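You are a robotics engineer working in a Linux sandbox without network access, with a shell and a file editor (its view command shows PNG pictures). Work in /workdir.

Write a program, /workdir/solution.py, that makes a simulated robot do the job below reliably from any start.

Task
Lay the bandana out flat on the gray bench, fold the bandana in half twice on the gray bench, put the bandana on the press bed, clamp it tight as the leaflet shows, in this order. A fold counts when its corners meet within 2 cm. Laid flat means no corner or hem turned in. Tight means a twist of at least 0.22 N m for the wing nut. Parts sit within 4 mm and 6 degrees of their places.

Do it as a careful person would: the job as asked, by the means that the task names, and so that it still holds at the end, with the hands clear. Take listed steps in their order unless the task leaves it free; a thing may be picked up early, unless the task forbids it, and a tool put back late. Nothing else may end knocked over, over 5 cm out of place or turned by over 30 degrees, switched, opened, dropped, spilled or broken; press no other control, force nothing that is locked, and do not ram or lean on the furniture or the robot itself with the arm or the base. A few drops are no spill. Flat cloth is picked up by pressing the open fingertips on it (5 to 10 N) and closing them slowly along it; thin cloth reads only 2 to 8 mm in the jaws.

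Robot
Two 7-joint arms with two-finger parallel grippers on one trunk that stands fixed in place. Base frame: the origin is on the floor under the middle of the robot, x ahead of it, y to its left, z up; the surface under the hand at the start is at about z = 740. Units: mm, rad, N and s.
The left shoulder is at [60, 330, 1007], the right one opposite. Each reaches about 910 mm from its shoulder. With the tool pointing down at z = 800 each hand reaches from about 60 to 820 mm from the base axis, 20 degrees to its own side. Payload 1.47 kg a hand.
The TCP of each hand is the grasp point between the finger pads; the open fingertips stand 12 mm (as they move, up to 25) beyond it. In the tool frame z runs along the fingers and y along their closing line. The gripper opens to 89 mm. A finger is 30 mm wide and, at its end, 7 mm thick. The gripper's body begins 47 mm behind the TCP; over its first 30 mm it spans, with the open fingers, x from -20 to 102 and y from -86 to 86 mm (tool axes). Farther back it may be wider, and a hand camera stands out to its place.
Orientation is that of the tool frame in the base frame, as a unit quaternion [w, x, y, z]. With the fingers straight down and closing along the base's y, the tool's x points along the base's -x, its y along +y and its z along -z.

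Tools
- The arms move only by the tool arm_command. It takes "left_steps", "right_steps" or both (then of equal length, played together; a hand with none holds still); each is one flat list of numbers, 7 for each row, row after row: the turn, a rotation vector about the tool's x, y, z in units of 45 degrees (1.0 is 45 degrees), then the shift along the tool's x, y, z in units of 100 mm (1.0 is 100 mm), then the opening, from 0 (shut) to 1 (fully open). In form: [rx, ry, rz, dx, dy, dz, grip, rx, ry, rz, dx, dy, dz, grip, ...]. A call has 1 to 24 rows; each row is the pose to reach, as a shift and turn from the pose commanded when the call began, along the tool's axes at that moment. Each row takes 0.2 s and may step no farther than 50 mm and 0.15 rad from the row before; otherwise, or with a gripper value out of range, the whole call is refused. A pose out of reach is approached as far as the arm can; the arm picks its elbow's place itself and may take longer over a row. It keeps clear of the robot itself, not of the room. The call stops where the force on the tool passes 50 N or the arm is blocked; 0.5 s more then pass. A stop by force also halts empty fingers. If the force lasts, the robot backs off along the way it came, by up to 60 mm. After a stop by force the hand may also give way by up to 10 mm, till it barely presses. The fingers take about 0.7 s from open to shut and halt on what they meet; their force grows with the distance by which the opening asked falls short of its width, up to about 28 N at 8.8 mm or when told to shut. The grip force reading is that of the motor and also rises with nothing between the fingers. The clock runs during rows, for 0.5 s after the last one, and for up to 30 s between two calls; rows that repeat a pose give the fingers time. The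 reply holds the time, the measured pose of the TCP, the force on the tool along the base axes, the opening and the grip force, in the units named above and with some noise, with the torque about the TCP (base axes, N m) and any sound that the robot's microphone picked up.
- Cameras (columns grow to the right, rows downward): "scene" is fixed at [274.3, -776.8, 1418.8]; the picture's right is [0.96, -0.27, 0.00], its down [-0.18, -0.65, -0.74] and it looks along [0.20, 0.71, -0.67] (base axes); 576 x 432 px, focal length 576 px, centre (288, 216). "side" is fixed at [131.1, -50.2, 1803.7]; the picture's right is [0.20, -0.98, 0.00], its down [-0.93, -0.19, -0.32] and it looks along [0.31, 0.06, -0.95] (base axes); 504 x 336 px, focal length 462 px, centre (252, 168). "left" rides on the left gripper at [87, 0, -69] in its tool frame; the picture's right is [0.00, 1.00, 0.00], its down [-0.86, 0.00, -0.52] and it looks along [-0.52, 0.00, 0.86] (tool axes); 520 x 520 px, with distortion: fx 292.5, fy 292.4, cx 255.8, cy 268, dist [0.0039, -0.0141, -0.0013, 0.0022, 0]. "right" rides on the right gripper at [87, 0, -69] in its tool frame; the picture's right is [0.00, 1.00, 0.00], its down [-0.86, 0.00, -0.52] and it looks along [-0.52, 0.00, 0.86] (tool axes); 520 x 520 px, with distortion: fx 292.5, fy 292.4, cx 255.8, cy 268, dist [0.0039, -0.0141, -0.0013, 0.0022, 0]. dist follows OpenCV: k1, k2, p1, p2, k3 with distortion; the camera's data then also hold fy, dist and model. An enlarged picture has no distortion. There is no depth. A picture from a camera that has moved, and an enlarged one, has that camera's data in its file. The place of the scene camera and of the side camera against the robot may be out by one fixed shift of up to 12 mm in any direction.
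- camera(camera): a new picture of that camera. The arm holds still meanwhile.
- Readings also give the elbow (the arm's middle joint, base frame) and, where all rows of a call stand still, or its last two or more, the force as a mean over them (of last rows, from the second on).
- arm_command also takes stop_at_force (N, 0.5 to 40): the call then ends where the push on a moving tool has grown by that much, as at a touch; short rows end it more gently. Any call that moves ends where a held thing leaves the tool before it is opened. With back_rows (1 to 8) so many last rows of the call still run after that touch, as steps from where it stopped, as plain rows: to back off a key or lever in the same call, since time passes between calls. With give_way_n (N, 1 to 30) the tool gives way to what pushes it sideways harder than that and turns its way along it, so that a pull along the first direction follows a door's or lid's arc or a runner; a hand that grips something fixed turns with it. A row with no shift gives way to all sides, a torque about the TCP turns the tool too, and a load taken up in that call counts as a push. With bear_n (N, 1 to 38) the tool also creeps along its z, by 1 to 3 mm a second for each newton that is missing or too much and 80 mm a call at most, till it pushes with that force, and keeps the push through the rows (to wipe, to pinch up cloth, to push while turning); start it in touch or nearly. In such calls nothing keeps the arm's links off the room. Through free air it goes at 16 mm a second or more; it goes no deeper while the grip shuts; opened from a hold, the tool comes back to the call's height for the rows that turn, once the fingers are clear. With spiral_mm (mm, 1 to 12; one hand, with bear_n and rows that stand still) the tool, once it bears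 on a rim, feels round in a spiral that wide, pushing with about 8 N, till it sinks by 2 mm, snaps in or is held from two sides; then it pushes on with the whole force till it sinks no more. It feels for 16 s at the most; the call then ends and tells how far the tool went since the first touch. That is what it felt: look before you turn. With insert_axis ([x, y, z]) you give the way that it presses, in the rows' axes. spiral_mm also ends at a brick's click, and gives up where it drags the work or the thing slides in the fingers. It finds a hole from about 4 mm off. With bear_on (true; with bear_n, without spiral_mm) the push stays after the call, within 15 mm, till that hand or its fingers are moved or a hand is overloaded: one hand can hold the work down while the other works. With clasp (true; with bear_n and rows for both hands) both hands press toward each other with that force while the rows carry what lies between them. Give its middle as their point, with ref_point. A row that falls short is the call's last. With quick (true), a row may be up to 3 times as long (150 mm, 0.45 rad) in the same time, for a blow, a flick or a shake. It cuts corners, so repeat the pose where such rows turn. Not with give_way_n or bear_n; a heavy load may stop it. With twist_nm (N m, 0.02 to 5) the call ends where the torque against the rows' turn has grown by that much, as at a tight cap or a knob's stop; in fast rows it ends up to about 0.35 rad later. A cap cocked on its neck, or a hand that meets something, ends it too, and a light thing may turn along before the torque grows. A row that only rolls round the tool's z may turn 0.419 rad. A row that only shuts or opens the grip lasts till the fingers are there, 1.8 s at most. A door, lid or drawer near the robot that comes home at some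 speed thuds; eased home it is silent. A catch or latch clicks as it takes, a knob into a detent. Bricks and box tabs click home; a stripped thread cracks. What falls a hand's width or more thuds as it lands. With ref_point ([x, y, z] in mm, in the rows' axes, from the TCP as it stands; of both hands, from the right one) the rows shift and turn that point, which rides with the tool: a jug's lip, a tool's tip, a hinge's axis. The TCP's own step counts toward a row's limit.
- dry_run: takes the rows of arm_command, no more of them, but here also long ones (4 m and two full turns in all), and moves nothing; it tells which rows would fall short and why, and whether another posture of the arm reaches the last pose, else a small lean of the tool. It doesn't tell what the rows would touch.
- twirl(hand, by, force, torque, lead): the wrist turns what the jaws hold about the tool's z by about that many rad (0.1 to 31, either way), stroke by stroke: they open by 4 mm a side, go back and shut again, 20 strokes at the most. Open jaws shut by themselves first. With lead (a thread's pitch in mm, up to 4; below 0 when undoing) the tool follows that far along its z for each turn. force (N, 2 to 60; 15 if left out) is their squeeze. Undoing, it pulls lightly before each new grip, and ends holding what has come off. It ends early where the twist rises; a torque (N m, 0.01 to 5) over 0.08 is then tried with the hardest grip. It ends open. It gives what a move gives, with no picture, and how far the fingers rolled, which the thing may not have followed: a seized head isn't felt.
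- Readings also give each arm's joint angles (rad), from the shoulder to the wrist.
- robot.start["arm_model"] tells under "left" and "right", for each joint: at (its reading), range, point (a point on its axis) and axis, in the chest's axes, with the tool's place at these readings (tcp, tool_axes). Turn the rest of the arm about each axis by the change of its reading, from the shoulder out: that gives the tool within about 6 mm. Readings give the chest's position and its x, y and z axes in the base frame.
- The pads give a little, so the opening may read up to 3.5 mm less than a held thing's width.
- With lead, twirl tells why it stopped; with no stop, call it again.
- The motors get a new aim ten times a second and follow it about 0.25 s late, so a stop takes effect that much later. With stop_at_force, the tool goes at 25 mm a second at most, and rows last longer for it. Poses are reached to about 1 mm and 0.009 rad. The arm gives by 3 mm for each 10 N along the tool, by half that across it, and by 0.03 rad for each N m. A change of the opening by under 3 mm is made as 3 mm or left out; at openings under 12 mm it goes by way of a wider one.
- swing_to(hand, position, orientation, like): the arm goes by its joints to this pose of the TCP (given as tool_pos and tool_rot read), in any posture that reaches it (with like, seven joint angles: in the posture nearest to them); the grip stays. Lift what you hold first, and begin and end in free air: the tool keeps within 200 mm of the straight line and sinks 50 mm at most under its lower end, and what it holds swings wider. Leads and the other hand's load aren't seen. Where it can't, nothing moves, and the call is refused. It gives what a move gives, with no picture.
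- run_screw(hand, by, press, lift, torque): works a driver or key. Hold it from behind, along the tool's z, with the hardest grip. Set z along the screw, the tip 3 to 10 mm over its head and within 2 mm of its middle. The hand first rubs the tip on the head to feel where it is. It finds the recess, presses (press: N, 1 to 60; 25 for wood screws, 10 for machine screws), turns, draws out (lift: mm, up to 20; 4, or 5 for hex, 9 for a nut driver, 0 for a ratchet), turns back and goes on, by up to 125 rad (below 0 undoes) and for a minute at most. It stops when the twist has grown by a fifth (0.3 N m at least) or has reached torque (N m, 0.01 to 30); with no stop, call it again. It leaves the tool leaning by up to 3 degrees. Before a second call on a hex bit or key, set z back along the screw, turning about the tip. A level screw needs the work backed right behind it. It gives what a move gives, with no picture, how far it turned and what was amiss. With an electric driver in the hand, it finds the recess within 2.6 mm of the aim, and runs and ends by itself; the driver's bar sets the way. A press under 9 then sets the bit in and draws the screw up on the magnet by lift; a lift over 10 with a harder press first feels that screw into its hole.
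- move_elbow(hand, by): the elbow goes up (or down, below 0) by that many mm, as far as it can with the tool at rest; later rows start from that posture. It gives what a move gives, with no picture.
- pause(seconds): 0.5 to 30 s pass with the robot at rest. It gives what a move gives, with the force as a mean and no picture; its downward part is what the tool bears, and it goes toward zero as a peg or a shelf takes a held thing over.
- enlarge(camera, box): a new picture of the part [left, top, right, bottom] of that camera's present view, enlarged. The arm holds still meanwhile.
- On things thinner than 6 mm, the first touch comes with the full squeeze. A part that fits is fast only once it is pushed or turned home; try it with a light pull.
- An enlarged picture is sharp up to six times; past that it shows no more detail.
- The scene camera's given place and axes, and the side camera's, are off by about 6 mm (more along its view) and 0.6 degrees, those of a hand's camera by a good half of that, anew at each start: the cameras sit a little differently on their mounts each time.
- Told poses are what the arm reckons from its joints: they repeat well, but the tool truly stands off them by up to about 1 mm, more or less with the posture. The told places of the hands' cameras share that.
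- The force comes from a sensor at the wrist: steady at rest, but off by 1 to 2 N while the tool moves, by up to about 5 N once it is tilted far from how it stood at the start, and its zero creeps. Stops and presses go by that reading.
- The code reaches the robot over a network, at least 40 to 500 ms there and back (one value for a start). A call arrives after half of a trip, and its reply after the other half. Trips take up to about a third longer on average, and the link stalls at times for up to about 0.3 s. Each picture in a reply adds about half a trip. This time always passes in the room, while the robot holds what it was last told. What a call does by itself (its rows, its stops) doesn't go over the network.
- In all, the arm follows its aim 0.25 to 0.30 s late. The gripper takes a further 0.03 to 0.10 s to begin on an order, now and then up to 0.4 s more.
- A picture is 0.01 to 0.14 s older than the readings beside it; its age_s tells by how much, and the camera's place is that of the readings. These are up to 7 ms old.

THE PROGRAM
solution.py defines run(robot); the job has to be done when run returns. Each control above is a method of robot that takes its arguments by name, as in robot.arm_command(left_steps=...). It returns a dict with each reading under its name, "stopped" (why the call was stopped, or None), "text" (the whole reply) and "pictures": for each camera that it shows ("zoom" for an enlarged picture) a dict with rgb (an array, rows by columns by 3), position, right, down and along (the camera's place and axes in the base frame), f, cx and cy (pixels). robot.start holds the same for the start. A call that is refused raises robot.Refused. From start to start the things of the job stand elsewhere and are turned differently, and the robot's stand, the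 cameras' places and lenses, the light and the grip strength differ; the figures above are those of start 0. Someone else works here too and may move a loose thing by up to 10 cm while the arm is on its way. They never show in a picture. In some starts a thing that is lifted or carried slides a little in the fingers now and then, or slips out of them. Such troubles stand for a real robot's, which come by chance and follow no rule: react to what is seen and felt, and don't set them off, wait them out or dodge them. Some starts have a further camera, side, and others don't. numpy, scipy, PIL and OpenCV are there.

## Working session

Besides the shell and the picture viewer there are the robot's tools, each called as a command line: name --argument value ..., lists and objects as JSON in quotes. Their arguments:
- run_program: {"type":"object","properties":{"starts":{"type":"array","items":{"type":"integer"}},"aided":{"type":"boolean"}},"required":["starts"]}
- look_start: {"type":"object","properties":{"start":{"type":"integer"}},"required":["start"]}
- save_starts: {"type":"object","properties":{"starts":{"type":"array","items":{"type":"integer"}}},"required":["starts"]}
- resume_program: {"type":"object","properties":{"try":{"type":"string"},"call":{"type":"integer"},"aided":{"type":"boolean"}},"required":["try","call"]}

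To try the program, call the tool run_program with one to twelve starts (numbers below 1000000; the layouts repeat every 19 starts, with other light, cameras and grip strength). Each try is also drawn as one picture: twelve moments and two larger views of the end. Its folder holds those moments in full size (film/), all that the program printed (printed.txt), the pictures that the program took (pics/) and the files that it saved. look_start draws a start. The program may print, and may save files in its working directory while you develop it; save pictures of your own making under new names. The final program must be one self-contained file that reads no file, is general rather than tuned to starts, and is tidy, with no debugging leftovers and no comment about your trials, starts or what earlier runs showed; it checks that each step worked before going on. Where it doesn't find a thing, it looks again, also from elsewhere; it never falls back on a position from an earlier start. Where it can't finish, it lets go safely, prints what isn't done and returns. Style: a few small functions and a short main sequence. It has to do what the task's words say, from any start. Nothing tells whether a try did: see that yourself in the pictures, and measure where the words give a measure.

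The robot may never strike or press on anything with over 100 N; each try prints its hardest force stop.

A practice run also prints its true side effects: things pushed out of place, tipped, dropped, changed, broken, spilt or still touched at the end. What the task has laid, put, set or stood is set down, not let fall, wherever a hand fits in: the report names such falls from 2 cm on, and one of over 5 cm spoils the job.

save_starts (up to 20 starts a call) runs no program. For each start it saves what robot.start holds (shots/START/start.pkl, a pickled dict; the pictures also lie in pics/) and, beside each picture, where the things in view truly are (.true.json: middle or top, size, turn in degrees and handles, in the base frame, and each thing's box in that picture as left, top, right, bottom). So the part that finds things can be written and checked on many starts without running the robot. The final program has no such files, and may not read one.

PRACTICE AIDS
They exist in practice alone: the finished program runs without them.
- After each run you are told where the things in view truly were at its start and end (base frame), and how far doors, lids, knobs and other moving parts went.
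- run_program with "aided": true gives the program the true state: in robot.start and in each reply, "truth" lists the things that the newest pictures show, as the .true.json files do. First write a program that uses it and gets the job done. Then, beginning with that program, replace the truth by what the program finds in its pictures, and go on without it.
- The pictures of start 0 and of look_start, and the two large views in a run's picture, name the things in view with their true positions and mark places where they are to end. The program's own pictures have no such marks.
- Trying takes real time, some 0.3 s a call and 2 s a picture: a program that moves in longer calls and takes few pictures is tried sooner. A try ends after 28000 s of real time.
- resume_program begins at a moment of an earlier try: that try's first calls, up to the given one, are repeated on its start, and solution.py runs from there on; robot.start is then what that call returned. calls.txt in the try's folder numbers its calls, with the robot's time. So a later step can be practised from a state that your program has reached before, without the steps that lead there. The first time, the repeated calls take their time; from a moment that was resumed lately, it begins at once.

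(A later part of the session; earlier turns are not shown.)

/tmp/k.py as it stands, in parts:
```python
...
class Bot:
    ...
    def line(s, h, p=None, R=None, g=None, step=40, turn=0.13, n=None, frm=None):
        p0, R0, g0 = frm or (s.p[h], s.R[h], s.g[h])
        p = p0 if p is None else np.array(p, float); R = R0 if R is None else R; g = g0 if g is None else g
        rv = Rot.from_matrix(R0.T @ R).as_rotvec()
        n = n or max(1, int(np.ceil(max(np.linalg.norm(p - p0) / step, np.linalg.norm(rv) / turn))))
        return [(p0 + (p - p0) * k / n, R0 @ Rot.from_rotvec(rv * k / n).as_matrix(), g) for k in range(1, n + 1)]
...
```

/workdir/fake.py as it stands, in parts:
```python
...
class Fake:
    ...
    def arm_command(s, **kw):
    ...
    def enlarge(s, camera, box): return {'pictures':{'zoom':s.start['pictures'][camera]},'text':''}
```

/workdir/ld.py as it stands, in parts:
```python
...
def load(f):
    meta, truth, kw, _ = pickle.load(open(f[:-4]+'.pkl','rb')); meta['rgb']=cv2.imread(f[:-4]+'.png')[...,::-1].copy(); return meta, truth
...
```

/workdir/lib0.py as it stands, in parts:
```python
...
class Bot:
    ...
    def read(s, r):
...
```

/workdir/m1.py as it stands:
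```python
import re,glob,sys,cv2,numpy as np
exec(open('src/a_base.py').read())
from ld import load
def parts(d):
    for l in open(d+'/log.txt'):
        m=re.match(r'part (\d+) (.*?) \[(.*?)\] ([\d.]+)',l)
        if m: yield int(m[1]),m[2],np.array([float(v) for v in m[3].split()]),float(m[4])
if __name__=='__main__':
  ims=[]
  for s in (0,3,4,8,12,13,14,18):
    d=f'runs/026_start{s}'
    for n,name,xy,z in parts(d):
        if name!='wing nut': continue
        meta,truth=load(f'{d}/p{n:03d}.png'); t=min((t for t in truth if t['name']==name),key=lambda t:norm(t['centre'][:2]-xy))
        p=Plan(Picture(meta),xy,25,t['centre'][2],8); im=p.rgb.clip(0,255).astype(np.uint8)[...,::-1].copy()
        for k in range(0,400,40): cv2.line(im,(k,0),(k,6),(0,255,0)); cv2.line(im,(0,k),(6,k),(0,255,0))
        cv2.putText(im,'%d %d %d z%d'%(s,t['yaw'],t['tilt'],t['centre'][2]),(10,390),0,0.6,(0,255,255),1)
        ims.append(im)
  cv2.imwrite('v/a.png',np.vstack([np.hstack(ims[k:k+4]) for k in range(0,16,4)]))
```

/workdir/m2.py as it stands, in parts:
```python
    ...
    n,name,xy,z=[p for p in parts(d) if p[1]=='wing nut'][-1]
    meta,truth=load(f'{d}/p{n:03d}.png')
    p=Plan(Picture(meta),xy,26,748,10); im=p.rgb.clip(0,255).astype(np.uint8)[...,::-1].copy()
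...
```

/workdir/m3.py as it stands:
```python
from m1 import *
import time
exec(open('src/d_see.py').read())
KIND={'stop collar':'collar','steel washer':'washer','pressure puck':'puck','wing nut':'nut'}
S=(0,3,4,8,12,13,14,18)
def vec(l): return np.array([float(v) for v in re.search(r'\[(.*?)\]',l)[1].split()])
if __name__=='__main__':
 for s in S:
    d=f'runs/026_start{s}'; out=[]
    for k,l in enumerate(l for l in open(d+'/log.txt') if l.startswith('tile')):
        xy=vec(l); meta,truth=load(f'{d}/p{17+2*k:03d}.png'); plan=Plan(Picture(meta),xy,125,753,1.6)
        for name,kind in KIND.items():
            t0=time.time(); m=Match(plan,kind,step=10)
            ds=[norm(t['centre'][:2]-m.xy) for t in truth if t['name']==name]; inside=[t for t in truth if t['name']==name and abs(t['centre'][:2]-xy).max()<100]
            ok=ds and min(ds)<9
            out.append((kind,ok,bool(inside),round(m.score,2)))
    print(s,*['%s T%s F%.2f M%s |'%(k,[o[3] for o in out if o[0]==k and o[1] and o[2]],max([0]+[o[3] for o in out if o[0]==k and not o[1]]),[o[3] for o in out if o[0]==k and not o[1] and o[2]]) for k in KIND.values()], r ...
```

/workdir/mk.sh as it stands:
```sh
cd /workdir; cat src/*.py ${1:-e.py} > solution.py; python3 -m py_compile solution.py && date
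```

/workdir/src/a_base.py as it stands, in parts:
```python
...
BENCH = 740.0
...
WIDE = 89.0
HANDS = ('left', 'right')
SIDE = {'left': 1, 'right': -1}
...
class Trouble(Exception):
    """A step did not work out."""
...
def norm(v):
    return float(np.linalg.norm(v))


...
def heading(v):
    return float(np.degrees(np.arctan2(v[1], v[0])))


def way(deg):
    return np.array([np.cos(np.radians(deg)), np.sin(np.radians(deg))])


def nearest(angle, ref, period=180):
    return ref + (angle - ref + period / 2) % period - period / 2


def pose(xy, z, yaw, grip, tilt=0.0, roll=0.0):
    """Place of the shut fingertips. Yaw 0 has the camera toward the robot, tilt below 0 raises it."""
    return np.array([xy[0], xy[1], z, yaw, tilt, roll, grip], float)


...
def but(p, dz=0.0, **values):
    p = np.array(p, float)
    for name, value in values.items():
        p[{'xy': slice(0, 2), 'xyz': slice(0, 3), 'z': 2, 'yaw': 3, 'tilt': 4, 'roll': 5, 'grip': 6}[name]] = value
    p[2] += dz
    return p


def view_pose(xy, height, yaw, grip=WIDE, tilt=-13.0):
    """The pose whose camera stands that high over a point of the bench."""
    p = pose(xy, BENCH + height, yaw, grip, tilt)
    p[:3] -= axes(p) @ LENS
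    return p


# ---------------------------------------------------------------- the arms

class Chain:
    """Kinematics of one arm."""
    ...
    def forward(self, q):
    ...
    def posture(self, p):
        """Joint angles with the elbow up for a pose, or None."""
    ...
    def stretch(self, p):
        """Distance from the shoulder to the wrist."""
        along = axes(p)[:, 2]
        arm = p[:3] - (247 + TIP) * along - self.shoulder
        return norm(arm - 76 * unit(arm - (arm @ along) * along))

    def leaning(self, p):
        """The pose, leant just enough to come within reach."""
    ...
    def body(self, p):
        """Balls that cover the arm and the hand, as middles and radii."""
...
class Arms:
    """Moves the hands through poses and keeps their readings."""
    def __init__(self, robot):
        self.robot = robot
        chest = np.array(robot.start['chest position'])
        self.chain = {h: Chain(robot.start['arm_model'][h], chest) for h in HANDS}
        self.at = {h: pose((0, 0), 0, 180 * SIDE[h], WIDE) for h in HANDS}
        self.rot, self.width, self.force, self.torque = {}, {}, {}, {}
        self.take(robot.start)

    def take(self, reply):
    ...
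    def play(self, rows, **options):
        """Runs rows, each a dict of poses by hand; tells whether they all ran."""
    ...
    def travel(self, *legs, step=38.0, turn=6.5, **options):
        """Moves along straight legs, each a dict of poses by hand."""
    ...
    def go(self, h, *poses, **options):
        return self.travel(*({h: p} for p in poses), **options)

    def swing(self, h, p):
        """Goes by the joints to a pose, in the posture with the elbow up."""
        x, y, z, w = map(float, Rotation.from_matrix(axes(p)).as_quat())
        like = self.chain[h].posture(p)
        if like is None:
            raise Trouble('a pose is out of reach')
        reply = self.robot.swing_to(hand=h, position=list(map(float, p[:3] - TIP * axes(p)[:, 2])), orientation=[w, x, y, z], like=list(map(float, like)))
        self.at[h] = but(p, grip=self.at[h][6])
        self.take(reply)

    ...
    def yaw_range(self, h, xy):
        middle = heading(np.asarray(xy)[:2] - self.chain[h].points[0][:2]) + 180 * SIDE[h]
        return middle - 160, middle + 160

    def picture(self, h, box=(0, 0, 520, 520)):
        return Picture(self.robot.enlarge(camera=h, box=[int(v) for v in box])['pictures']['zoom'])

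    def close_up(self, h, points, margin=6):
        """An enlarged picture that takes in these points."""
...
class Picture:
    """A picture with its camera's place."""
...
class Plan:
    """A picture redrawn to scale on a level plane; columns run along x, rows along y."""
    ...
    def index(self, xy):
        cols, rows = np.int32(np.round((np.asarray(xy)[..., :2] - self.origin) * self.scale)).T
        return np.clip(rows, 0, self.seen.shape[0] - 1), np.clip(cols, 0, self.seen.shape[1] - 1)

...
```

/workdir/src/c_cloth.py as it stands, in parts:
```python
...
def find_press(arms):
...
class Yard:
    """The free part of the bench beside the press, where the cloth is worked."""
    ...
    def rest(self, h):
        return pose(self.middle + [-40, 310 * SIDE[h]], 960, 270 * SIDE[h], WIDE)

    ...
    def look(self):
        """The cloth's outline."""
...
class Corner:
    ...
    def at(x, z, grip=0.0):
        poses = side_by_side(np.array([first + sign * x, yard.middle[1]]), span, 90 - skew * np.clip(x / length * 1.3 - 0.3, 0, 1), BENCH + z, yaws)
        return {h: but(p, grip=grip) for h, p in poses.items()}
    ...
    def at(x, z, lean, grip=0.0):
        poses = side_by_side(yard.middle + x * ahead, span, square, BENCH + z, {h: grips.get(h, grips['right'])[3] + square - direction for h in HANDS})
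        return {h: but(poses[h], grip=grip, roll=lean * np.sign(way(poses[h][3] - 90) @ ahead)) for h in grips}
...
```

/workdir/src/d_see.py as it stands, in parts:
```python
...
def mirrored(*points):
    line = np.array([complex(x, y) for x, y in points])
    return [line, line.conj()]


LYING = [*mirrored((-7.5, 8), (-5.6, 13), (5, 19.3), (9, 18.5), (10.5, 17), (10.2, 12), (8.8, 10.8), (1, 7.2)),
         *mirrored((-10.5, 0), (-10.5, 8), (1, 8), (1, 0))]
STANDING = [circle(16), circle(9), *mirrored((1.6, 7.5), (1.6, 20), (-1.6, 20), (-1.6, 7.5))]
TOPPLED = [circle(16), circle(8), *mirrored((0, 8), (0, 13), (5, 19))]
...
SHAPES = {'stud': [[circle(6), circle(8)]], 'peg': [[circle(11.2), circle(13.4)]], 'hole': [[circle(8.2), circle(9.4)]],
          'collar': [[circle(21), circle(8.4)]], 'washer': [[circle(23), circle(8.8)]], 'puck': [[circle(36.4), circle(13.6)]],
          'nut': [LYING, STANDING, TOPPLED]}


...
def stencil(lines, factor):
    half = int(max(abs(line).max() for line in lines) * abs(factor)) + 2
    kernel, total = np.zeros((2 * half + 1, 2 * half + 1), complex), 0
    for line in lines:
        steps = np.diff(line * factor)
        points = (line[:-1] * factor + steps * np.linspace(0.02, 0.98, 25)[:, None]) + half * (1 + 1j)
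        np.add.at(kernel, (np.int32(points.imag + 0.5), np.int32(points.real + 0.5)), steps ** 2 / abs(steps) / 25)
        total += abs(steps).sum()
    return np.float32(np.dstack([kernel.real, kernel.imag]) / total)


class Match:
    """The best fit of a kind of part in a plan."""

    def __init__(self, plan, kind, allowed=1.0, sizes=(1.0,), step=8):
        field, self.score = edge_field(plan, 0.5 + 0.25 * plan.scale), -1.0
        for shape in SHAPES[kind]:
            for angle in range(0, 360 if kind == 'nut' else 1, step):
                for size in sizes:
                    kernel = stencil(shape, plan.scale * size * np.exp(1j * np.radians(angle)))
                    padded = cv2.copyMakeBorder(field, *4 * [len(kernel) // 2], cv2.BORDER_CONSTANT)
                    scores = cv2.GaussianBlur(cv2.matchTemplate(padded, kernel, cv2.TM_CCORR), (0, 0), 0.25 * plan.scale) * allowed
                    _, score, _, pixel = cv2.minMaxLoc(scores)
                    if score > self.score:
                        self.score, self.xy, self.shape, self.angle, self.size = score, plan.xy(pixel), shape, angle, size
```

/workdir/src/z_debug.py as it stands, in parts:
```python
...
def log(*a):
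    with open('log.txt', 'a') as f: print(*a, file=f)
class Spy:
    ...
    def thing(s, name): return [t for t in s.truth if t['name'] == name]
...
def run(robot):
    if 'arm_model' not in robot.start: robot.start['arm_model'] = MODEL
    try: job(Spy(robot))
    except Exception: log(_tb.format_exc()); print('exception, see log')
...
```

View /workdir/v/a.png

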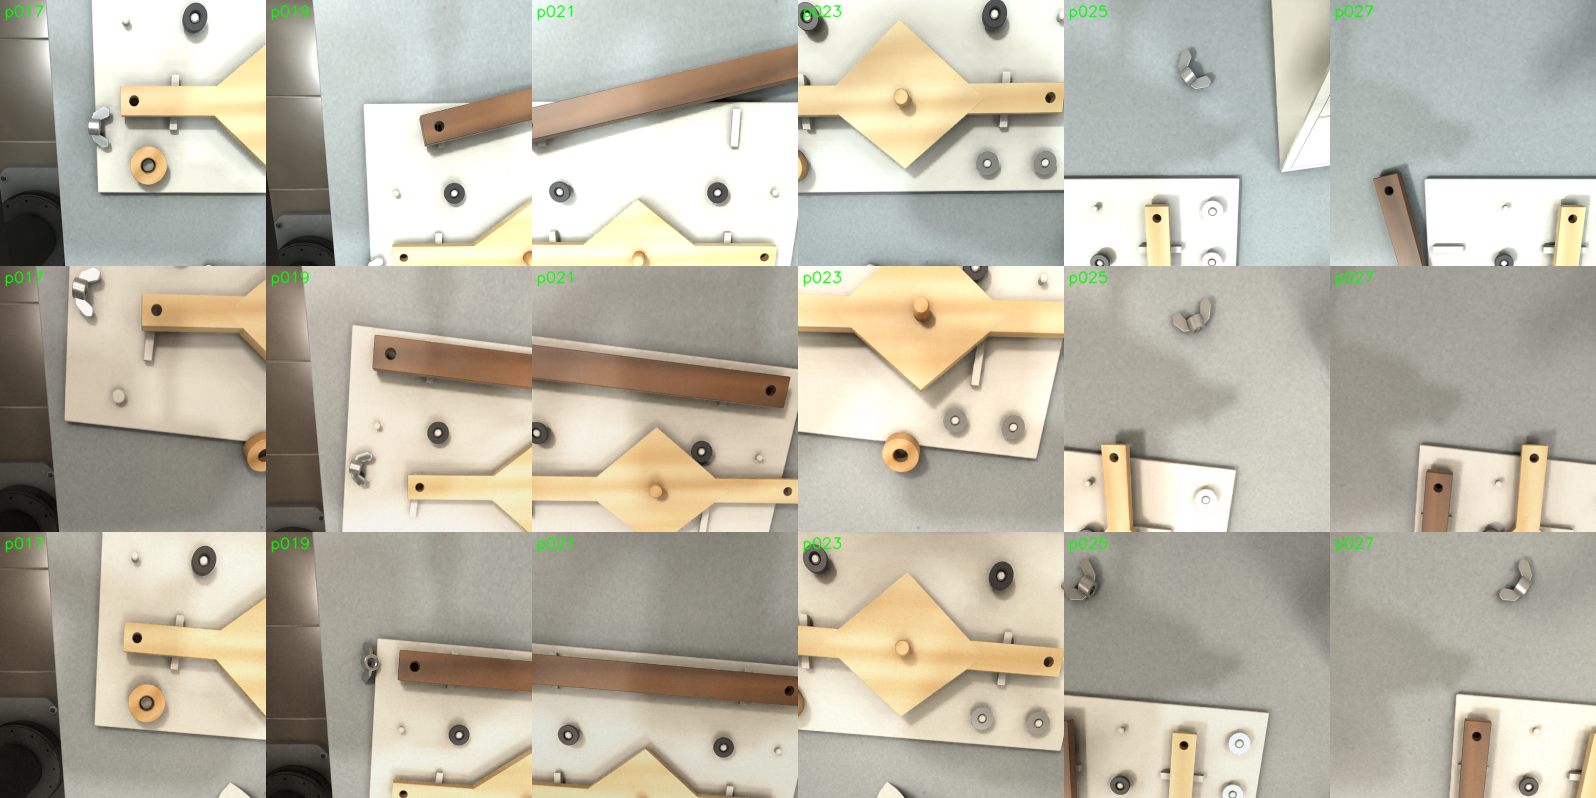

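```bash
cd /workdir && cat > m4.py <<'E'
from m3 import *
import pickle
d='runs/026_start3'; meta,truth=load(d+'/p023.png')
t=[t for t in truth if 'plate' in t['name']][0]
p=Plan(Picture(meta),t['centre'],160,770,2.5); im=p.rgb.clip(0,255).astype(np.uint8)[...,::-1].copy()
for k in range(0,800,50): cv2.line(im,(k,0),(k,800),(0,160,0)); cv2.line(im,(0,k),(800,k),(0,160,0))
cv2.imwrite('v/a.png',im[200:600])
for s in S:
    d=f'runs/026_start{s}'; o=[]
    for n,name,xy,z in parts(d):
        kind=KIND.get(name,'peg' if z==783 else 'hole'); meta,truth=load(f'{d}/p{n:03d}.png')
        if kind=='nut': z=min((t for t in truth if t['name']==name),key=lambda t:norm(t['centre'][:2]-xy))['centre'][2]
        t0=time.time(); m=Match(Plan(Picture(meta),xy,32,z,3 if kind=='nut' else 6),kind,sizes=(0.96,1,1.04),step=6)
        o.append('%s%s %.2f/%.2f %s'%(kind[:4],[k is m.shape for k in SHAPES[kind]].index(True) if kind=='nut' else '',m.score,m.size,(m.xy-xy).round(1))+(' a%d %.1fs'%(m.angle,time.time()-t0) if kind=='nut' else ''))
    print(s,'; '.join(sorted(o)))
# righting posture
st=pickle.load(open('shots/0/start.pkl','rb')); ch=Chain(st['arm_model']['left'],np.array(st['chest position']))
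for spot in ((403,-85),(403,65),(470,115),(470,-35),(453,-85)):
  for off in (-30,0,30):
    for tilt in (-72,):
        hd=heading(np.array(spot)-[60,330])+off; p=pose(spot,760,hd+180,39,tilt); q=ch.posture(p)
        print(spot,off,None if q is None else (q.round(1), (ch.body(p)[:18,2]-ch.body(p)[:18,3]).min().round(), ch.forward(q)[2][[4,6]].round().tolist(), round(ch.stretch(p))))
E
python3 m4.py
```

```text
0 coll 0.89/1.04 [-0.7 -0.3]; coll 0.89/1.04 [-0.8 -0.3]; hole 0.95/1.00 [-0.2  0.3]; hole 0.95/1.00 [0. 0.]; hole 0.97/1.00 [-1.  0.]; hole 0.98/1.00 [-0.7 -0.8]; nut0 0.63/0.96 [0.3 0.3] a270 2.3s; nut0 0.66/0.96 [1.3 1. ] a330 2.7s; peg 0.84/1.00 [-0.8 -0.5]; puck 0.92/1.00 [-1.   0.2]; wash 0.76/1.00 [-0.7  0. ]; wash 0.79/1.00 [ 0.2 -0.5]
3 coll 0.90/1.04 [ 1.2 -2. ]; coll 0.90/1.04 [ 1.7 -2.5]; hole 0.94/0.96 [-3.8  0. ]; hole 0.95/1.04 [ 0.8 -0.7]; hole 0.98/1.00 [ 1.3 -1.3]; hole 0.98/1.00 [ 1.7 -3. ]; nut0 0.54/0.96 [ 1.3 -3. ] a0 2.8s; nut0 0.62/0.96 [-4.   1.3] a312 2.9s; peg 0.85/1.00 [ 1.7 -2. ]; puck 0.92/1.00 [ 1.8 -2.8]; wash 0.82/1.00 [ 1.8 -1.5]; wash 0.84/1.00 [ 1.5 -1.5]
4 coll 0.75/1.04 [3.2 2.5]; coll 0.75/1.04 [3.7 2.8]; hole 0.89/1.04 [3.  1.8]; hole 0.91/1.00 [2.3 2.2]; hole 0.94/1.04 [3.  4.3]; hole 0.98/1.04 [3.3 1.3]; nut0 0.66/1.04 [2.  2.7] a24 2.8s; nut1 0.56/1.04 [3.3 2.7] a0 2.5s; peg 0.79/1.04 [3.2 2.8]; puck 0.68/1.04 [2.8 2.7]; wash 0.67/1.04 [2.3 2.7]; wash 0.70/1.04 [2.5 2.2]
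8 coll 0.85/1.04 [-0.7  4.8]; coll 0.86/1.04 [-0.7  5. ]; hole 0.91/1.04 [4.7 0.5]; hole 0.93/1.04 [-0.7  5. ]; hole 0.95/1.04 [ 5.  -0.2]; hole 0.97/1.04 [-0.2  4.7]; nut0 0.62/1.00 [ 6.3 -1. ] a192 2.8s; nut0 0.64/1.00 [0. 5.] a162 2.9s; peg 0.84/1.04 [0.5 3.7]; puck 0.75/1.00 [0.2 1.7]; wash 0.74/1.04 [0. 5.]; wash 0.78/1.04 [ 5.2 -0.5]
12 coll 0.86/1.04 [-5.   1.5]; coll 0.88/1.04 [-4.8  1.3]; hole 0.93/0.96 [-4.7  2.2]; hole 0.93/1.04 [1.5 4. ]; hole 0.96/1.00 [1.2 4.3]; hole 0.96/1.04 [-5.5  1. ]; nut0 0.55/1.00 [1.7 5. ] a24 2.9s; nut0 0.62/1.00 [-6.  2.] a342 2.4s; peg 0.75/1.00 [-5.7  3.3]; puck 0.69/0.96 [-5.5  0.2]; wash 0.78/1.00 [2.  5.2]; wash 0.79/1.04 [-5.5  1.3]
13 coll 0.89/1.04 [0.2 0.7]; coll 0.89/1.04 [0.3 0.3]; hole 0.92/1.04 [ 0.3 -0.7]; hole 0.92/1.04 [-0.3  2. ]; hole 0.96/1.04 [ 0.8 -1.3]; hole 0.98/1.00 [0.  1.5]; nut0 0.59/0.96 [0.3 0. ] a54 3.0s; nut2 0.53/0.96 [4.3 0.3] a174 2.9s; peg 0.82/1.00 [-0.2  0.2]; puck 0.91/1.00 [-0.3  0.2]; wash 0.77/1.00 [0.2 0.8]; wash 0.78/1.00 [ 0.7 -0.2]
14 coll 0.89/1.00 [-0.3 -3.2]; coll 0.89/1.04 [ 0.  -3.5]; hole 0.95/1.00 [-0.3 -3.7]; hole 0.95/1.00 [-0.3 -3.8]; hole 0.97/1.00 [-0.2 -3.2]; hole 0.98/1.00 [ 0. -4.]; nut0 0.57/0.96 [ 0. -4.] a132 3.0s; nut0 0.67/0.96 [-0.7 -4.3] a342 2.7s; peg 0.85/1.00 [ 0.  -3.7]; puck 0.74/0.96 [-2.  -4.2]; wash 0.78/1.00 [ 0.3 -3.2]; wash 0.82/1.00 [-5.   0.2]
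18 coll 0.87/1.04 [1.5 2.5]; coll 0.88/1.04 [1.5 2.8]; hole 0.93/1.04 [1.  3.5]; hole 0.94/1.04 [0.5 2.5]; hole 0.97/1.04 [1.5 2.3]; hole 0.98/1.04 [1.8 3.3]; nut0 0.58/1.00 [4.  0.3] a324 3.2s; nut0 0.74/0.96 [1.  3.3] a240 3.1s; peg 0.85/1.04 [1.8 3. ]; puck 0.90/1.04 [1.5 2.5]; wash 0.80/1.04 [1.5 2.5]; wash 0.81/1.04 [1.5 2.2]
(403, -85) -30 (array([ 0.6,  0.5,  0. ,  2.4,  2.2,  1.1, -3. ]), np.float64(739.0), [[350.0, 145.0, 915.0], [375.0, 79.0, 814.0]], 324)
(403, -85) 0 (array([ 0.9,  1. , -0. ,  2.4,  0. , -1.5,  0. ]), np.float64(717.0), [[223.0, 132.0, 772.0], [297.0, 43.0, 814.0]], 316)
(403, -85) 30 (array([ 1.2,  0.5, -0. ,  2.4, -2.2,  1.1,  3. ]), np.float64(739.0), [[187.0, 10.0, 915.0], [247.0, -27.0, 814.0]], 324)
(403, 65) -30 (array([ 0.2,  0.4,  0. ,  2.7,  2.1,  1.2, -3.1]), np.float64(739.0), [[311.0, 281.0, 916.0], [340.0, 219.0, 814.0]], 235)
(403, 65) 0 None
(403, 65) 30 (array([ 1.1,  0.4, -0. ,  2.7, -2.1,  1.2,  3.1]), np.float64(739.0), [[170.0, 99.0, 916.0], [238.0, 87.0, 814.0]], 235)
(470, 115) -30 (array([ 0.1,  0.4,  0. ,  2.6,  2.2,  1.2, -3.1]), np.float64(739.0), [[339.0, 311.0, 916.0], [381.0, 255.0, 814.0]], 259)
(470, 115) 0 None
(470, 115) 30 (array([ 0.9,  0.4, -0. ,  2.6, -2.2,  1.2,  3.1]), np.float64(739.0), [[235.0, 111.0, 916.0], [304.0, 108.0, 814.0]], 259)
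(470, -35) -30 (array([ 0.4,  0.5,  0. ,  2.4,  2.2,  1.1, -2.9]), np.float64(739.0), [[382.0, 184.0, 915.0], [418.0, 123.0, 814.0]], 333)
(470, -35) 0 (array([ 0.7,  1. , -0. ,  2.4,  0. , -1.5,  0. ]), np.float64(717.0), [[259.0, 152.0, 772.0], [346.0, 76.0, 814.0]], 326)
(470, -35) 30 (array([ 1. ,  0.5, -0. ,  2.4, -2.2,  1.1,  2.9]), np.float64(739.0), [[242.0, 27.0, 915.0], [307.0, -1.0, 814.0]], 333)
(453, -85) -30 (array([ 0.5,  0.6,  0. ,  2.3,  2.2,  1.1, -2.9]), np.float64(739.0), [[382.0, 140.0, 914.0], [414.0, 77.0, 814.0]], 353)
(453, -85) 0 (array([ 0.8,  1. , -0. ,  2.3,  0. , -1.4,  0. ]), np.float64(717.0), [[259.0, 120.0, 772.0], [339.0, 36.0, 814.0]], 348)
(453, -85) 30 (array([ 1.1,  0.6, -0. ,  2.3, -2.2,  1.1,  2.9]), np.float64(739.0), [[232.0, -2.0, 914.0], [294.0, -38.0, 814.0]], 353)
```

View /workdir/v/a.png

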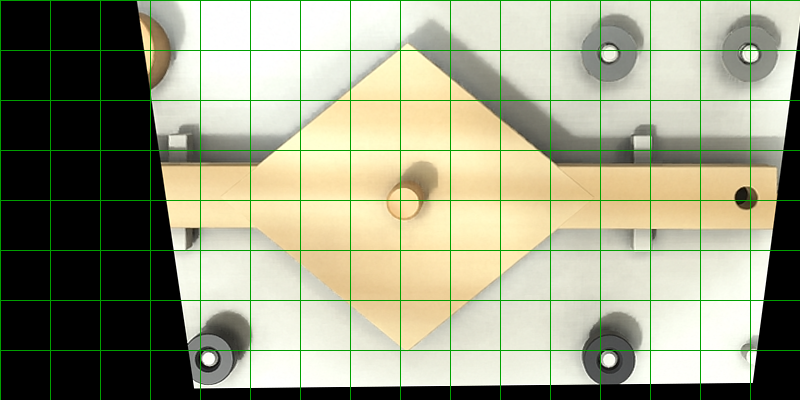

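```bash
cd /workdir && cat > m5.py <<'E'
exec(open('src/a_base.py').read())
import pickle
np.set_printoptions(precision=1,suppress=True,linewidth=200)
st=pickle.load(open('shots/0/start.pkl','rb')); ch=Chain(st['arm_model']['left'],np.array(st['chest position'])); print(ch.range.T)
for spot in ((403,-85),(403,65),(470,115),(470,-35)):
  for yaw in (30,50,70,90,200,230,260):
    o=[]
    for tilt in (0,-36,-72):
        p=pose(spot,760,yaw,39,tilt); q=ch.posture(p)
        o.append('None' if q is None else '%s z%d'%(q[4:].round(1),(ch.body(p)[:18,2]-ch.body(p)[:18,3]).min()))
    print(spot,yaw,*o)
E
python3 m5.py
```

```text
[[-3.1 -2.  -3.1 -0.1 -3.1 -1.7 -3.1]
 [ 3.1  2.1  3.1  3.2  3.1  3.1  3.1]]
(403, -85) 30 [ 0.   0.7 -1.7] z815 [ 0.6  1.1 -2.4] z793 [ 0.9  1.7 -2.5] z738
(403, -85) 50 [ 0.   0.7 -1.4] z815 [ 0.8  0.9 -2.2] z793 [ 1.2  1.5 -2.6] z738
(403, -85) 70 [ 0.   0.7 -1. ] z815 [ 1.1  0.7 -2.2] z793 [ 1.5  1.2 -2.7] z738
(403, -85) 90 [ 0.   0.7 -0.7] z815 [ 1.5  0.4 -2.1] z793 [ 2.   1.1 -2.9] z738
(403, -85) 200 [0.  0.7 1.2] z815 [-1.   0.8  2.2] z793 [-1.3  1.3  2.6] z738
(403, -85) 230 [0.  0.7 1.8] z815 [-0.6  1.2  2.4] z793 [-0.9  1.8  2.5] z738
(403, -85) 260 [0.  0.7 2.3] z815 [-0.4  1.5  2.6] z793 None
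(403, 65) 30 [ 0.   0.6 -2. ] z815 [ 0.5  1.1 -2.6] z793 [ 0.7  1.8 -2.7] z738
(403, 65) 50 [ 0.   0.6 -1.6] z815 [ 0.8  1.  -2.5] z793 [ 0.9  1.5 -2.7] z738
(403, 65) 70 [ 0.   0.6 -1.3] z815 [ 1.   0.8 -2.4] z793 [ 1.2  1.4 -2.8] z738
(403, 65) 90 [ 0.   0.6 -0.9] z815 [ 1.4  0.6 -2.3] z793 [ 1.6  1.2 -2.9] z738
(403, 65) 200 [0.  0.6 1. ] z815 [-1.3  0.6  2.3] z793 [-1.5  1.3  2.9] z738
(403, 65) 230 [0.  0.6 1.5] z815 [-0.8  0.9  2.4] z793 [-1.   1.5  2.7] z738
(403, 65) 260 [0.  0.6 2.1] z815 [-0.5  1.2  2.6] z793 [-0.7  1.8  2.7] z738
(470, 115) 30 [ 0.   0.6 -2.1] z815 [ 0.5  1.3 -2.6] z793 [ 0.7  2.  -2.6] z738
(470, 115) 50 [ 0.   0.6 -1.8] z815 [ 0.6  1.1 -2.5] z793 [ 0.8  1.7 -2.7] z738
(470, 115) 70 [ 0.   0.6 -1.4] z815 [ 0.9  0.9 -2.4] z793 [ 1.1  1.5 -2.7] z738
(470, 115) 90 [ 0.   0.6 -1.1] z815 [ 1.2  0.7 -2.3] z793 [ 1.4  1.3 -2.8] z738
(470, 115) 200 [0.  0.6 0.8] z815 [-1.4  0.5  2.3] z793 [-1.7  1.2  2.9] z738
(470, 115) 230 [0.  0.6 1.4] z815 [-0.9  0.8  2.4] z793 [-1.2  1.4  2.7] z738
(470, 115) 260 [0.  0.6 1.9] z815 [-0.6  1.1  2.5] z793 [-0.8  1.7  2.6] z738
(470, -35) 30 [ 0.   0.7 -1.9] z815 [ 0.6  1.3 -2.4] z793 [ 0.9  1.9 -2.4] z738
(470, -35) 50 [ 0.   0.7 -1.5] z815 [ 0.7  1.  -2.3] z793 [ 1.1  1.6 -2.5] z738
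(470, -35) 70 [ 0.   0.7 -1.2] z815 [ 1.   0.8 -2.2] z793 [ 1.4  1.3 -2.6] z738
(470, -35) 90 [ 0.   0.7 -0.8] z815 [ 1.3  0.5 -2.1] z793 [ 1.8  1.2 -2.8] z738
(470, -35) 200 [0.  0.7 1.1] z815 [-1.1  0.7  2.1] z793 [-1.5  1.3  2.7] z738
(470, -35) 230 [0.  0.7 1.6] z815 [-0.7  1.1  2.3] z793 [-1.   1.6  2.5] z738
(470, -35) 260 [0.  0.7 2.1] z815 [-0.4  1.4  2.5] z793 None
```

```bash
cd /workdir && python3 - <<'E'
s=open('src/a_base.py').read()
s=s.replace("""        self.rot, self.width, self.force, self.torque = {}, {}, {}, {}
""","""        self.rot, self.width, self.force, self.torque = {}, {}, {}, {}
        self.lens_shift = {h: np.zeros(3) for h in HANDS}
""")
s=s.replace("""        return Picture(self.robot.enlarge(camera=h, box=[int(v) for v in box])['pictures']['zoom'])
""","""        picture = Picture(self.robot.enlarge(camera=h, box=[int(v) for v in box])['pictures']['zoom'])
        picture.place += self.rot[h] @ self.lens_shift[h]
        return picture
""")
s=s.replace("""    def swing(self, h, p):""","""    def settle(self, h, p):
        \"\"\"Takes out what the arm has missed a pose by.\"\"\"
        for _ in range(2):
            if norm(self.at[h][:3] - p[:3]) > 0.25 or abs(self.at[h] - self.chain[h].leaning(p))[3:6].max() > 0.12:
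                self.go(h, p)

    def touch(self, h, depth, force=3.0, step=2.0):
        \"\"\"Goes down till the hand, or what it holds, meets something; tells whether it did.\"\"\"
        return not self.go(h, but(self.at[h], dz=-depth), step=step, stop_at_force=force)

    def grip(self, h, *openings):
        self.play([{h: but(self.at[h], grip=opening)} for opening in openings])

    def roll(self, h, degrees, step=23.0, **options):
        \"\"\"Turns the hand clockwise about its own axis; tells whether it went all the way.\"\"\"
        count = int(np.ceil(abs(degrees) / step))
        steps = [v for k in range(1, count + 1) for v in (0, 0, degrees / 45 * k / count, 0, 0, 0, self.at[h][6] / WIDE)]
        self.at[h][3] -= degrees / 2
        return not self.take(self.robot.arm_command(**{h + '_steps': [float(v) for v in steps]}, **options))['stopped']

    def swing(self, h, p):""")
s=s.replace("""# ---------------------------------------------------------------- the arms
""","""def rise(opening):
    \"\"\"How far open fingertips stand back from shut ones.\"\"\"
    return float(np.interp(opening, [0, 24, 44, 60, 76, 89], [0, 0.5, 2.5, 5, 9, 13]))


# ---------------------------------------------------------------- the arms
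""")
open('src/a_base.py','w').write(s)

s=open('src/d_see.py').read()
s=s.replace("""          'nut': [LYING, STANDING, TOPPLED]}
""","""          'plate': [mirrored((-153, 0), (-153, 13), (-61, 13), (0, 63), (61, 13), (153, 13), (153, 0))],
          'bar': [mirrored((-156, 0), (-156, 14), (156, 14), (156, 0))], 'nut': [LYING, STANDING, TOPPLED]}
TURNS = {'nut': range(0, 360, 8), 'plate': range(-90, 90, 2), 'bar': range(-90, 90, 2)}
""")
s=s.replace("sizes=(1.0,), step=8):","sizes=(1.0,)):").replace("range(0, 360 if kind == 'nut' else 1, step)","TURNS.get(kind, [0])")
s=s.replace("np.linspace(0.02, 0.98, 25)","np.linspace(0, 1, 200)").replace("abs(steps) / 25)","abs(steps) / 200)")
open('src/d_see.py','w').write(s)
E
cat > src/e_parts.py <<'E'


# ---------------------------------------------------------------- handling the parts

BED, STUD_TOP, STUDS_APART = 756.0, 825.0, 280.0
# Width between the jaws, height of the face that is looked at, and how high the fingertips grip over what the part lies on.
PARTS = {'collar': (21, 6, 0.5), 'plate': (13.4, 14, 1.5), 'puck': (36.4, 18, 3), 'bar': (28, 16, 4), 'washer': (23, 2, -0.2), 'nut': (16, 8, 0.3)}
LONG = ('plate', 'bar')
TILES = ((-130, 570), (-130, 730), (50, 730), (50, 570), (230, 570), (230, 730))
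MORE_TILES = ((-130, 400), (50, 400), (50, 230), (-130, 230), (-110, 50), (80, 50), (80, -130), (-110, -130), (-130, 880), (50, 880), (230, 880))


def square(xy, z, half):
    return [[xy[0] + a * half, xy[1] + b * half, z] for a in (-1, 1) for b in (-1, 1)]


class Shop:
    """Finds the press's parts and moves them; the left hand fetches them to a spot between the arms, the right one mounts them."""

    def __init__(self, arms, press):
        self.arms, self.press = arms, press
        self.spot = np.array([min(press[0] - 30, 470), press[1] + 250])
        self.mounted, self.busy = [], None

    def hop(self, h, goal, clear=840.0):
        """Goes up, across on the robot's side of the leaflet, and down; the other hand makes room."""
        arms, other = self.arms, HANDS[h == 'left']
        if self.busy != h:
            self.busy = other
            self.hop(other, pose(self.press + [-40, 250 + 400 * SIDE[other]], 940, 180 * SIDE[other], WIDE), 940)
            self.busy = h
        z = max(arms.at[h][2], goal[2], clear)
        legs = [but(arms.at[h], z=z), but(goal, z=z)]
        if abs(legs[0][1] - legs[1][1]) > 120 or abs(legs[0][3] - legs[1][3]) > 30 and max(p[0] for p in legs) > self.press[0] + 150:
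            legs[1:1] = [but(p, xy=[min(p[0], self.press[0] - 10), p[1]]) for p in legs]
        if not arms.go(h, *legs, goal, turn=8):
            raise Trouble('a hand was stopped on its way')

    def facing(self, h, xy, z):
        """The yaw from which a hand looks at a place."""
        yaws = (180, 270) if h == 'left' else (-90, -180)
        return min(yaws, key=lambda y: abs(self.arms.chain[h].leaning(pose(xy + 110 * way(y), z, y, 0))[4:6]).sum())

    def closer(self, h, kind, xy, z, yaw=None):
        """Fits a part's outline from straight above; None if it is not there."""
        for _ in range(3):
            turn = self.facing(h, xy, z + 66) if yaw is None else yaw
            self.hop(h, pose(xy + 87 * way(turn), z + 66, turn, 40), 820)
            plan = Plan(self.arms.close_up(h, square(xy, z, 32), 0), xy, 38, z, 3 if kind == 'nut' else 6)
            match = Match(plan, kind, sizes=(0.96, 1.0) if kind == 'nut' else (0.96, 1.0, 1.04))
            match.plan, match.z = plan, z
            log('CLOSER', h, kind, '%.2f' % match.score, match.xy, 'off %.1f' % norm(match.xy - xy), match.angle, [s is match.shape for s in SHAPES[kind]].index(True), match.size)
            if match.score < (0.42 if kind == 'nut' else 0.55):
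                return None
            if norm(match.xy - xy) < (9 if kind == 'nut' else 5) or yaw is not None:
                return match
            xy = match.xy

    def calibrate(self, h, kind, xy, z):
        """Looks at a round thing from opposite sides, which shows how the camera sits on the hand; returns its place."""
        for _ in range(3):
            views = [self.closer(h, kind, xy, z, yaw * SIDE[h]) for yaw in (90, 270)]
            if all(views) and norm(views[0].xy - views[1].xy) < 24:
                xy = (views[0].xy + views[1].xy) / 2
                self.arms.lens_shift[h] += self.arms.rot[h].T @ np.r_[xy - views[1].xy, 0]
                log('CALIBRATED', h, xy, self.arms.lens_shift[h])
                return xy
        raise Trouble('a camera could not be checked')

    def examine(self, h, kind, xy, angle, floor):
        """A close look at a part that lies about here; a long part is placed by its two holes."""
        z = floor + PARTS[kind][1]
        if kind not in LONG:
            return self.closer(h, kind, xy, z)
        ends = [self.closer(h, 'hole', xy + s * STUDS_APART / 2 * way(angle), z) for s in (-1, 1)]
        if all(ends) and abs(norm(ends[1].xy - ends[0].xy) - STUDS_APART) < 5:
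            found = ends[0]
            found.xy, found.angle = (ends[0].xy + ends[1].xy) / 2, heading(ends[1].xy - ends[0].xy)
            return found

    def search(self, kind):
        """Looks over the parts board, and then all round it; returns the hand that found the part, and the part."""
        long = kind in LONG
        tiles = ((0, 650), (0, 320), (0, 0)) if long else TILES + TILES + MORE_TILES
        for tile in tiles:
            h, xy = HANDS[tile[1] < 200], self.press + tile
            floor = BENCH + (12 if tile[1] > 500 else 0 if h == 'left' else 16)
            self.hop(h, view_pose(xy, 430, 270 * SIDE[h], 40) if long else view_pose(xy, 330, self.facing(h, xy, 960), 40))
            z, half = floor + PARTS[kind][1], 280 if long else 125
            plan = Plan(self.arms.close_up(h, square(xy, z, half - 5), 0), xy, half, z, 0.4 if long else 1.6)
            rel = plan.grid - self.press
            allowed = (rel[..., 0] > -225) & ((rel[..., 0] < 185) | (rel[..., 1] > 480) | (rel[..., 1] < 0))
            for place in self.mounted * (not long):
                allowed &= np.linalg.norm(plan.grid - place, axis=2) > 45
            if kind == 'collar':
                allowed &= cv2.blur(plan.light, (25, 25)) < 0.75 * cv2.blur(plan.light, (81, 81))
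            for _ in range(3):
                match = Match(plan, kind, allowed)
                log('TILE', kind, tile, '%.2f' % match.score, match.xy, match.angle)
                if match.score < 0.36:
                    break
                if not long:
                    check = Match(Plan(self.arms.close_up(h, square(match.xy, z, 30), 0), match.xy, 34, z, 3), kind, sizes=(0.97, 1.02))
                    log('CHECK', '%.2f' % check.score)
                if long or check.score > 0.38:
                    found = self.examine(h, kind, match.xy, match.angle, floor)
                    if found:
                        return h, found
                    break
                allowed &= np.linalg.norm(plan.grid - match.xy, axis=2) > 15
        raise Trouble('no %s is to be seen' % kind)

    def free_grip(self, h, kind, part, avoid=()):
        """The place and yaw at which the open fingers find the most room beside a part."""
        arms, width = self.arms, 44 if kind == 'nut' else PARTS[kind][0]
        low, high = arms.yaw_range(h, part.xy)
        if kind in LONG:
            return pose(part.xy, part.z, nearest(part.angle, 180 * SIDE[h]), width + 14)
        colour = np.log(part.plan.rgb.clip(0, 255) + 20)
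        clutter = np.linalg.norm((colour - np.median(colour[part.plan.seen], axis=0)) * 0.4, axis=2) + abs(part.plan.warmth - np.median(part.plan.warmth[part.plan.seen]))
        finger = np.array([[a, s * b] for a in np.linspace(-16, 16, 9) for b in (width / 2 + 2, width / 2 + 7, width / 2 + 13) for s in (-1, 1)])
        options = []
        for yaw in range(90 * SIDE[h], 315 * SIDE[h], 15 * SIDE[h]):
            for shift in (0,) if kind == 'nut' else (0, -7, 7):
                p = pose(part.xy + shift * way(yaw), part.z, yaw, width + 12)
                index = part.plan.index(p[:2] + finger @ [way(yaw), way(yaw + 90)])
                cost = np.mean(np.maximum(clutter[index] * part.plan.seen[index] - 0.2, 0)) * 30 + abs(shift) / 14 + abs(arms.chain[h].leaning(p)[5]) / 3
                usual = 270 if p[0] > self.press[0] + 130 and kind == 'nut' else 180
                if low < yaw < high:
                    options.append((cost + abs(abs(yaw) - usual) / 150 + sum(abs(nearest(yaw, y) - y) < 40 for y in avoid), p))
        return min(options, key=lambda o: o[0])[1]

    def pick(self, h, kind, grip, raised=0.0):
        """Feels for what the part lies on, and grips; returns that level, or None if the jaws do not hold the part."""
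        arms, (width, height, over) = self.arms, PARTS[kind]
        self.hop(h, but(grip, dz=22), 820)
        arms.settle(h, but(grip, dz=22))
        arms.touch(h, 60)
        floor = arms.at[h][2] + rise(grip[6]) + 0.3 * arms.force[h][2]
        arms.go(h, but(grip, z=floor + over + raised * (floor > BENCH + 5) - rise(width)))
        arms.grip(h, grip[6] - 4, grip[6] - 8, grip[6] - 13, 0, 0)
        log('PICK', h, kind, 'floor %.1f' % floor, arms.at[h], arms.width[h], arms.force[h])
        self.under = arms.at[h][2] - floor - raised * (floor > BENCH + 5)
        arms.go(h, but(arms.at[h], dz=10), but(arms.at[h], dz=38), step=10)
        if self.holds(h, kind):
            return floor
        self.let_off(h, grip[6])

    def holds(self, h, kind):
        width = self.arms.width[h]
        return 1.5 < width < 44 if kind == 'nut' else abs(width + 1.5 - PARTS[kind][0]) < 4

    def let_off(self, h, opening, depth=45):
        """Lowers whatever the hand holds till it stands, and lets go."""
        arms = self.arms
        if arms.width[h] > 1:
            arms.touch(h, depth)
            arms.go(h, but(arms.at[h], dz=0.2 * arms.force[h][2]))
        arms.grip(h, arms.width[h] + 4, opening, opening)
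        arms.go(h, but(arms.at[h], dz=10), but(arms.at[h], dz=40), step=15)

    def bring(self, h, kind, part, tried):
        """Carries a part to the spot between the arms."""
        arms = self.arms
        grip = self.free_grip(h, kind, part, tried)
        if self.pick(h, kind, grip, 0 if tried else {'collar': 6, 'washer': 7}.get(kind, 0)) is None:
            return tried.append(grip[3])
        low, high = arms.yaw_range(h, self.spot)
        yaw = 180 * SIDE[h] if kind in LONG else grip[3] + (nearest(-40 - part.angle, 0, 360) if kind == 'nut' else 0)
        self.hop(h, pose(self.spot, BENCH + self.under + 20, np.clip(yaw, low + 10, high - 10), 0), 0)
        self.let_off(h, grip[6])

    def stand_up(self, nut):
        """Takes a lying nut by its wing tips and tips the hand till the nut stands; tells whether the wrist allows it."""
        arms = self.arms
        low, high = arms.yaw_range('left', nut.xy)
        yaw = nearest(nut.angle + 180, (low + high) / 2, 360)
        if not low < yaw < high:
            return False
        if self.pick('left', 'nut', pose(nut.xy + 9 * way(nut.angle), nut.z, yaw, 50)) is not None:
            upright = pose(self.spot, BENCH + 70, 70, 0)
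            arms.go('left', but(arms.at['left'], z=upright[2]), upright, but(upright, tilt=-72), but(upright, tilt=-72, z=BENCH + 34), turn=8)
            self.let_off('left', 52, 22)
            arms.go('left', but(upright, tilt=-72, grip=52), but(upright, grip=52), turn=8)
        return True

    def fetch(self, kind):
        """Gets a part to the spot, a nut standing; returns it as the right hand sees it there."""
        tried, near = [], False
        for _ in range(8):
            h, part = 'left', near and kind == 'nut' and self.examine('left', kind, self.spot, 0, BENCH)
            if near and (not part or part.shape is STANDING):
                found = self.examine('right', kind, part.xy if part else self.spot, 0, BENCH + 3 * (kind == 'nut'))
                if found and (kind != 'nut' or found.shape is STANDING):
                    return found
            if not part:
                h, part = self.search(kind)
            count = len(tried)
            if not (kind == 'nut' and near and part.shape is LYING and norm(part.xy - self.spot) < 60 and self.stand_up(part)):
                self.bring(h, kind, part, tried)
            near = len(tried) == count
        raise Trouble('the %s could not be fetched' % kind)


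# ---------------------------------------------------------------- building the press

def slip_on(shop, place, yaw, top, seat):
    """Lowers the held part over a pin whose top is at that height; tells whether it came down to its seat."""
    arms = shop.arms
    above = pose(place, top + shop.under + 4, yaw, 0)
    shop.hop('right', above, max(top, STUD_TOP) + shop.under + 8)
    arms.settle('right', above)
    log('ABOVE', above, arms.at['right'], arms.width['right'])
    if arms.touch('right', 13, 4, 1.0):
        log('RIM', arms.at['right'][2] - shop.under, arms.force['right'])
        arms.play(2 * [{'right': arms.at['right']}], bear_n=6, spiral_mm=4)
        log('SPIRAL', arms.at['right'][2] - shop.under, arms.force['right'])
    log('ON', arms.at['right'], arms.force['right'], arms.torque['right'])
    if arms.at['right'][2] - shop.under < top - 4:
        arms.touch('right', arms.at['right'][2] - shop.under - seat + 5, 7, 3.0)
    log('SEAT', seat, '%.1f' % (arms.at['right'][2] - shop.under), arms.force['right'], arms.torque['right'])
    return arms.at['right'][2] - shop.under < seat + 6


def mount(shop, kind, place, yaw, top, seat):
    arms = shop.arms
    for _ in range(4):
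        part = shop.fetch(kind)
        grip = pose(part.xy, part.z, nearest(part.angle, yaw) if kind in LONG else yaw, PARTS[kind][0] + 10)
        if shop.pick('right', kind, grip) is None:
            continue
        if slip_on(shop, place, yaw, top, seat) and shop.holds('right', kind):
            level = arms.at['right'][2] - shop.under + 0.3 * arms.force['right'][2]
            shop.let_off('right', grip[6], 0.1)
            shop.mounted.append(place)
            return level
        shop.hop('right', pose(shop.spot, BENCH + shop.under + 20, yaw, 0), STUD_TOP + shop.under + 10)
        shop.let_off('right', grip[6])
    raise Trouble('the %s does not go on' % kind)
E
cat > e.py <<'E'
DEBUG_CLOTH = False
def truth_log(spy, name):
    log('TRUTH', name, [(t['centre'], t['yaw'], t['tilt']) for t in spy.thing(name)])
def clear_cloth(arms, press):
    yard = Yard(arms, press); xy = yard.look().mean(0)
    arms.travel({'left': yard.rest('left')})
    arms.go('right', pose(xy, 900, -180, WIDE), pose(xy, 830, -180, WIDE)); arms.touch('right', 95, 8, 4); arms.grip('right', 0, 0)
    arms.go('right', pose(xy, 1150, -180, 0), pose(press + [-20, -290], 1150, -180, 0), pose(press + [-20, -290], 780, -180, 0), pose(press + [-20, -290], 780, -180, WIDE))
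    arms.grip('right', WIDE, WIDE); arms.go('right', but(arms.at['right'], z=950))
def nut_test(shop, stud):
    arms = shop.arms
    nut = shop.fetch('nut')
    yaw = nearest(nut.angle + 90, -130)
    PARTS['nut'] = (16, 8, 1.5); shop.pick('right', 'nut', pose(nut.xy, nut.z, yaw, 28)); PARTS['nut'] = (16, 8, 0.3)
    low, high = arms.yaw_range('right', stud)
    above = pose(stud, STUD_TOP + shop.under + 4, high - 10, 0)
    shop.hop('right', above, STUD_TOP + 12); arms.settle('right', above)
    arms.touch('right', 12, 3, 1.0); log('NUT touch', arms.at['right'][2] - shop.under, arms.force['right'])
    def state(tag): log('NUT', tag, 'z %.1f yaw %.0f w %.1f' % (arms.at['right'][2] - shop.under, arms.at['right'][3], arms.width['right']), arms.force['right'], arms.torque['right'].round(3).tolist(), arms.reply['stopped'])
    for k in range(2):
        arms.roll('right', 140, bear_n=4, twist_nm=0.25); state('first')
    for k in range(24):
        arms.grip('right', 24, 50); arms.roll('right', -180); arms.grip('right', 24, 0)
        ok = arms.roll('right', 180, bear_n=3, twist_nm=0.25); state(k)
        if not ok: break
    arms.grip('right', 24, 50); arms.go('right', but(arms.at['right'], dz=40)); shop.mounted.append(stud)
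    shop.closer('right', 'nut', stud, 824); truth_log(arms.robot, 'wing nut')
def job(robot):
    arms = Arms(robot)
    for h in HANDS: arms.swing(h, pose((420, 300 * SIDE[h]), 1050, 180 * SIDE[h], WIDE))
    press, ang = find_press(arms); log('press', press, ang)
    clear_cloth(arms, press)
    shop = Shop(arms, press)
    studs = [shop.calibrate('right', 'stud', press + s * 140 * way(ang), STUD_TOP) for s in (-1, 1)]
    h, c = shop.search('collar'); shop.calibrate('left', 'collar', c.xy, c.z)
    middle, along = np.mean(studs, axis=0), heading(studs[1] - studs[0]) - 180
    for stud in studs: mount(shop, 'collar', stud, -90, STUD_TOP, BED)
    z = mount(shop, 'plate', middle, along, STUD_TOP, BED + 6); log('LEVEL', z)
    z = mount(shop, 'puck', middle, -180, z + 28, z + 14); log('LEVEL', z)
    z = mount(shop, 'bar', middle, along, STUD_TOP, z + 18); log('LEVEL', z)
    for stud in studs: log('LEVEL', mount(shop, 'washer', stud, -90, STUD_TOP, z + 16))
    for stud in studs: nut_test(shop, stud)
E
./mk.sh && cat fake.py | head -50
```

```text
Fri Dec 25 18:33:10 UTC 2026
# kinematic stand-in for the robot, to check motion code offline
import pickle, numpy as np
from scipy.spatial.transform import Rotation as Rot
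class Fake:
    class Refused(Exception): pass
    def __init__(s, i=0):
        s.start = pickle.load(open(f'/workdir/shots/{i}/start.pkl','rb')); s.r = {k:v for k,v in s.start.items() if k!='pictures'}; s.r['pictures']={}; s.trace=[]
    def arm_command(s, **kw):
        for h in ('left','right'):
            if h+'_steps' not in kw: continue
            rows=np.array(kw[h+'_steps']).reshape(-1,7); assert 1<=len(rows)<=24
            k=3 if kw.get('quick') else 1
            d=np.diff(np.vstack([np.zeros(7),rows]),axis=0)
            Rs=Rot.from_rotvec(np.vstack([np.zeros(3),rows[:,:3]*np.pi/4])); da=(Rs[:-1].inv()*Rs[1:]).as_rotvec()
            bad=(np.linalg.norm(da,axis=1)>0.15*k)&~((np.linalg.norm(da[:,:2],axis=1)<1e-3)&(abs(da[:,2])<0.419))
            if np.linalg.norm(d[:,3:6],axis=1).max()>0.5*k or bad.any(): raise s.Refused(f'step {np.linalg.norm(d[:,3:6],axis=1).max()} {np.linalg.norm(da,axis=1).max()}')
            w,x,y,z=s.r[h+'_tool_rot']; R=Rot.from_quat([x,y,z,w])
            s.r[h+'_tool_pos']=list(np.array(s.r[h+'_tool_pos'])+R.apply(rows[-1,3:6]*100)); q=(R*Rs[-1]).as_quat(); s.r[h+'_tool_rot']=[q[3],*q[:3]]; s.r[h+'_width']=rows[-1,6]*89
        s.r['clock']+=len(rows)*.2+.7
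        return dict(s.r)
    def swing_to(s, hand, position, orientation, like=None):
        s.r[hand+'_tool_pos']=position; s.r[hand+'_tool_rot']=orientation; return dict(s.r)
    def enlarge(s, camera, box): return {'pictures':{'zoom':s.start['pictures'][camera]},'text':''}
```

```bash
cd /workdir && sed -i 's/turn=8)/turn=7)/g' src/e_parts.py && python3 - <<'E'
s=open('src/e_parts.py').read()
s=s.replace("self.under = arms.at[h][2] - floor - raised * (floor > BENCH + 5)","self.under = arms.at[h][2] - floor - raised * (floor > BENCH + 5) + height * (kind == 'plate')")
open('src/e_parts.py','w').write(s)
E
./mk.sh
```

```text
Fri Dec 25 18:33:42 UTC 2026
```

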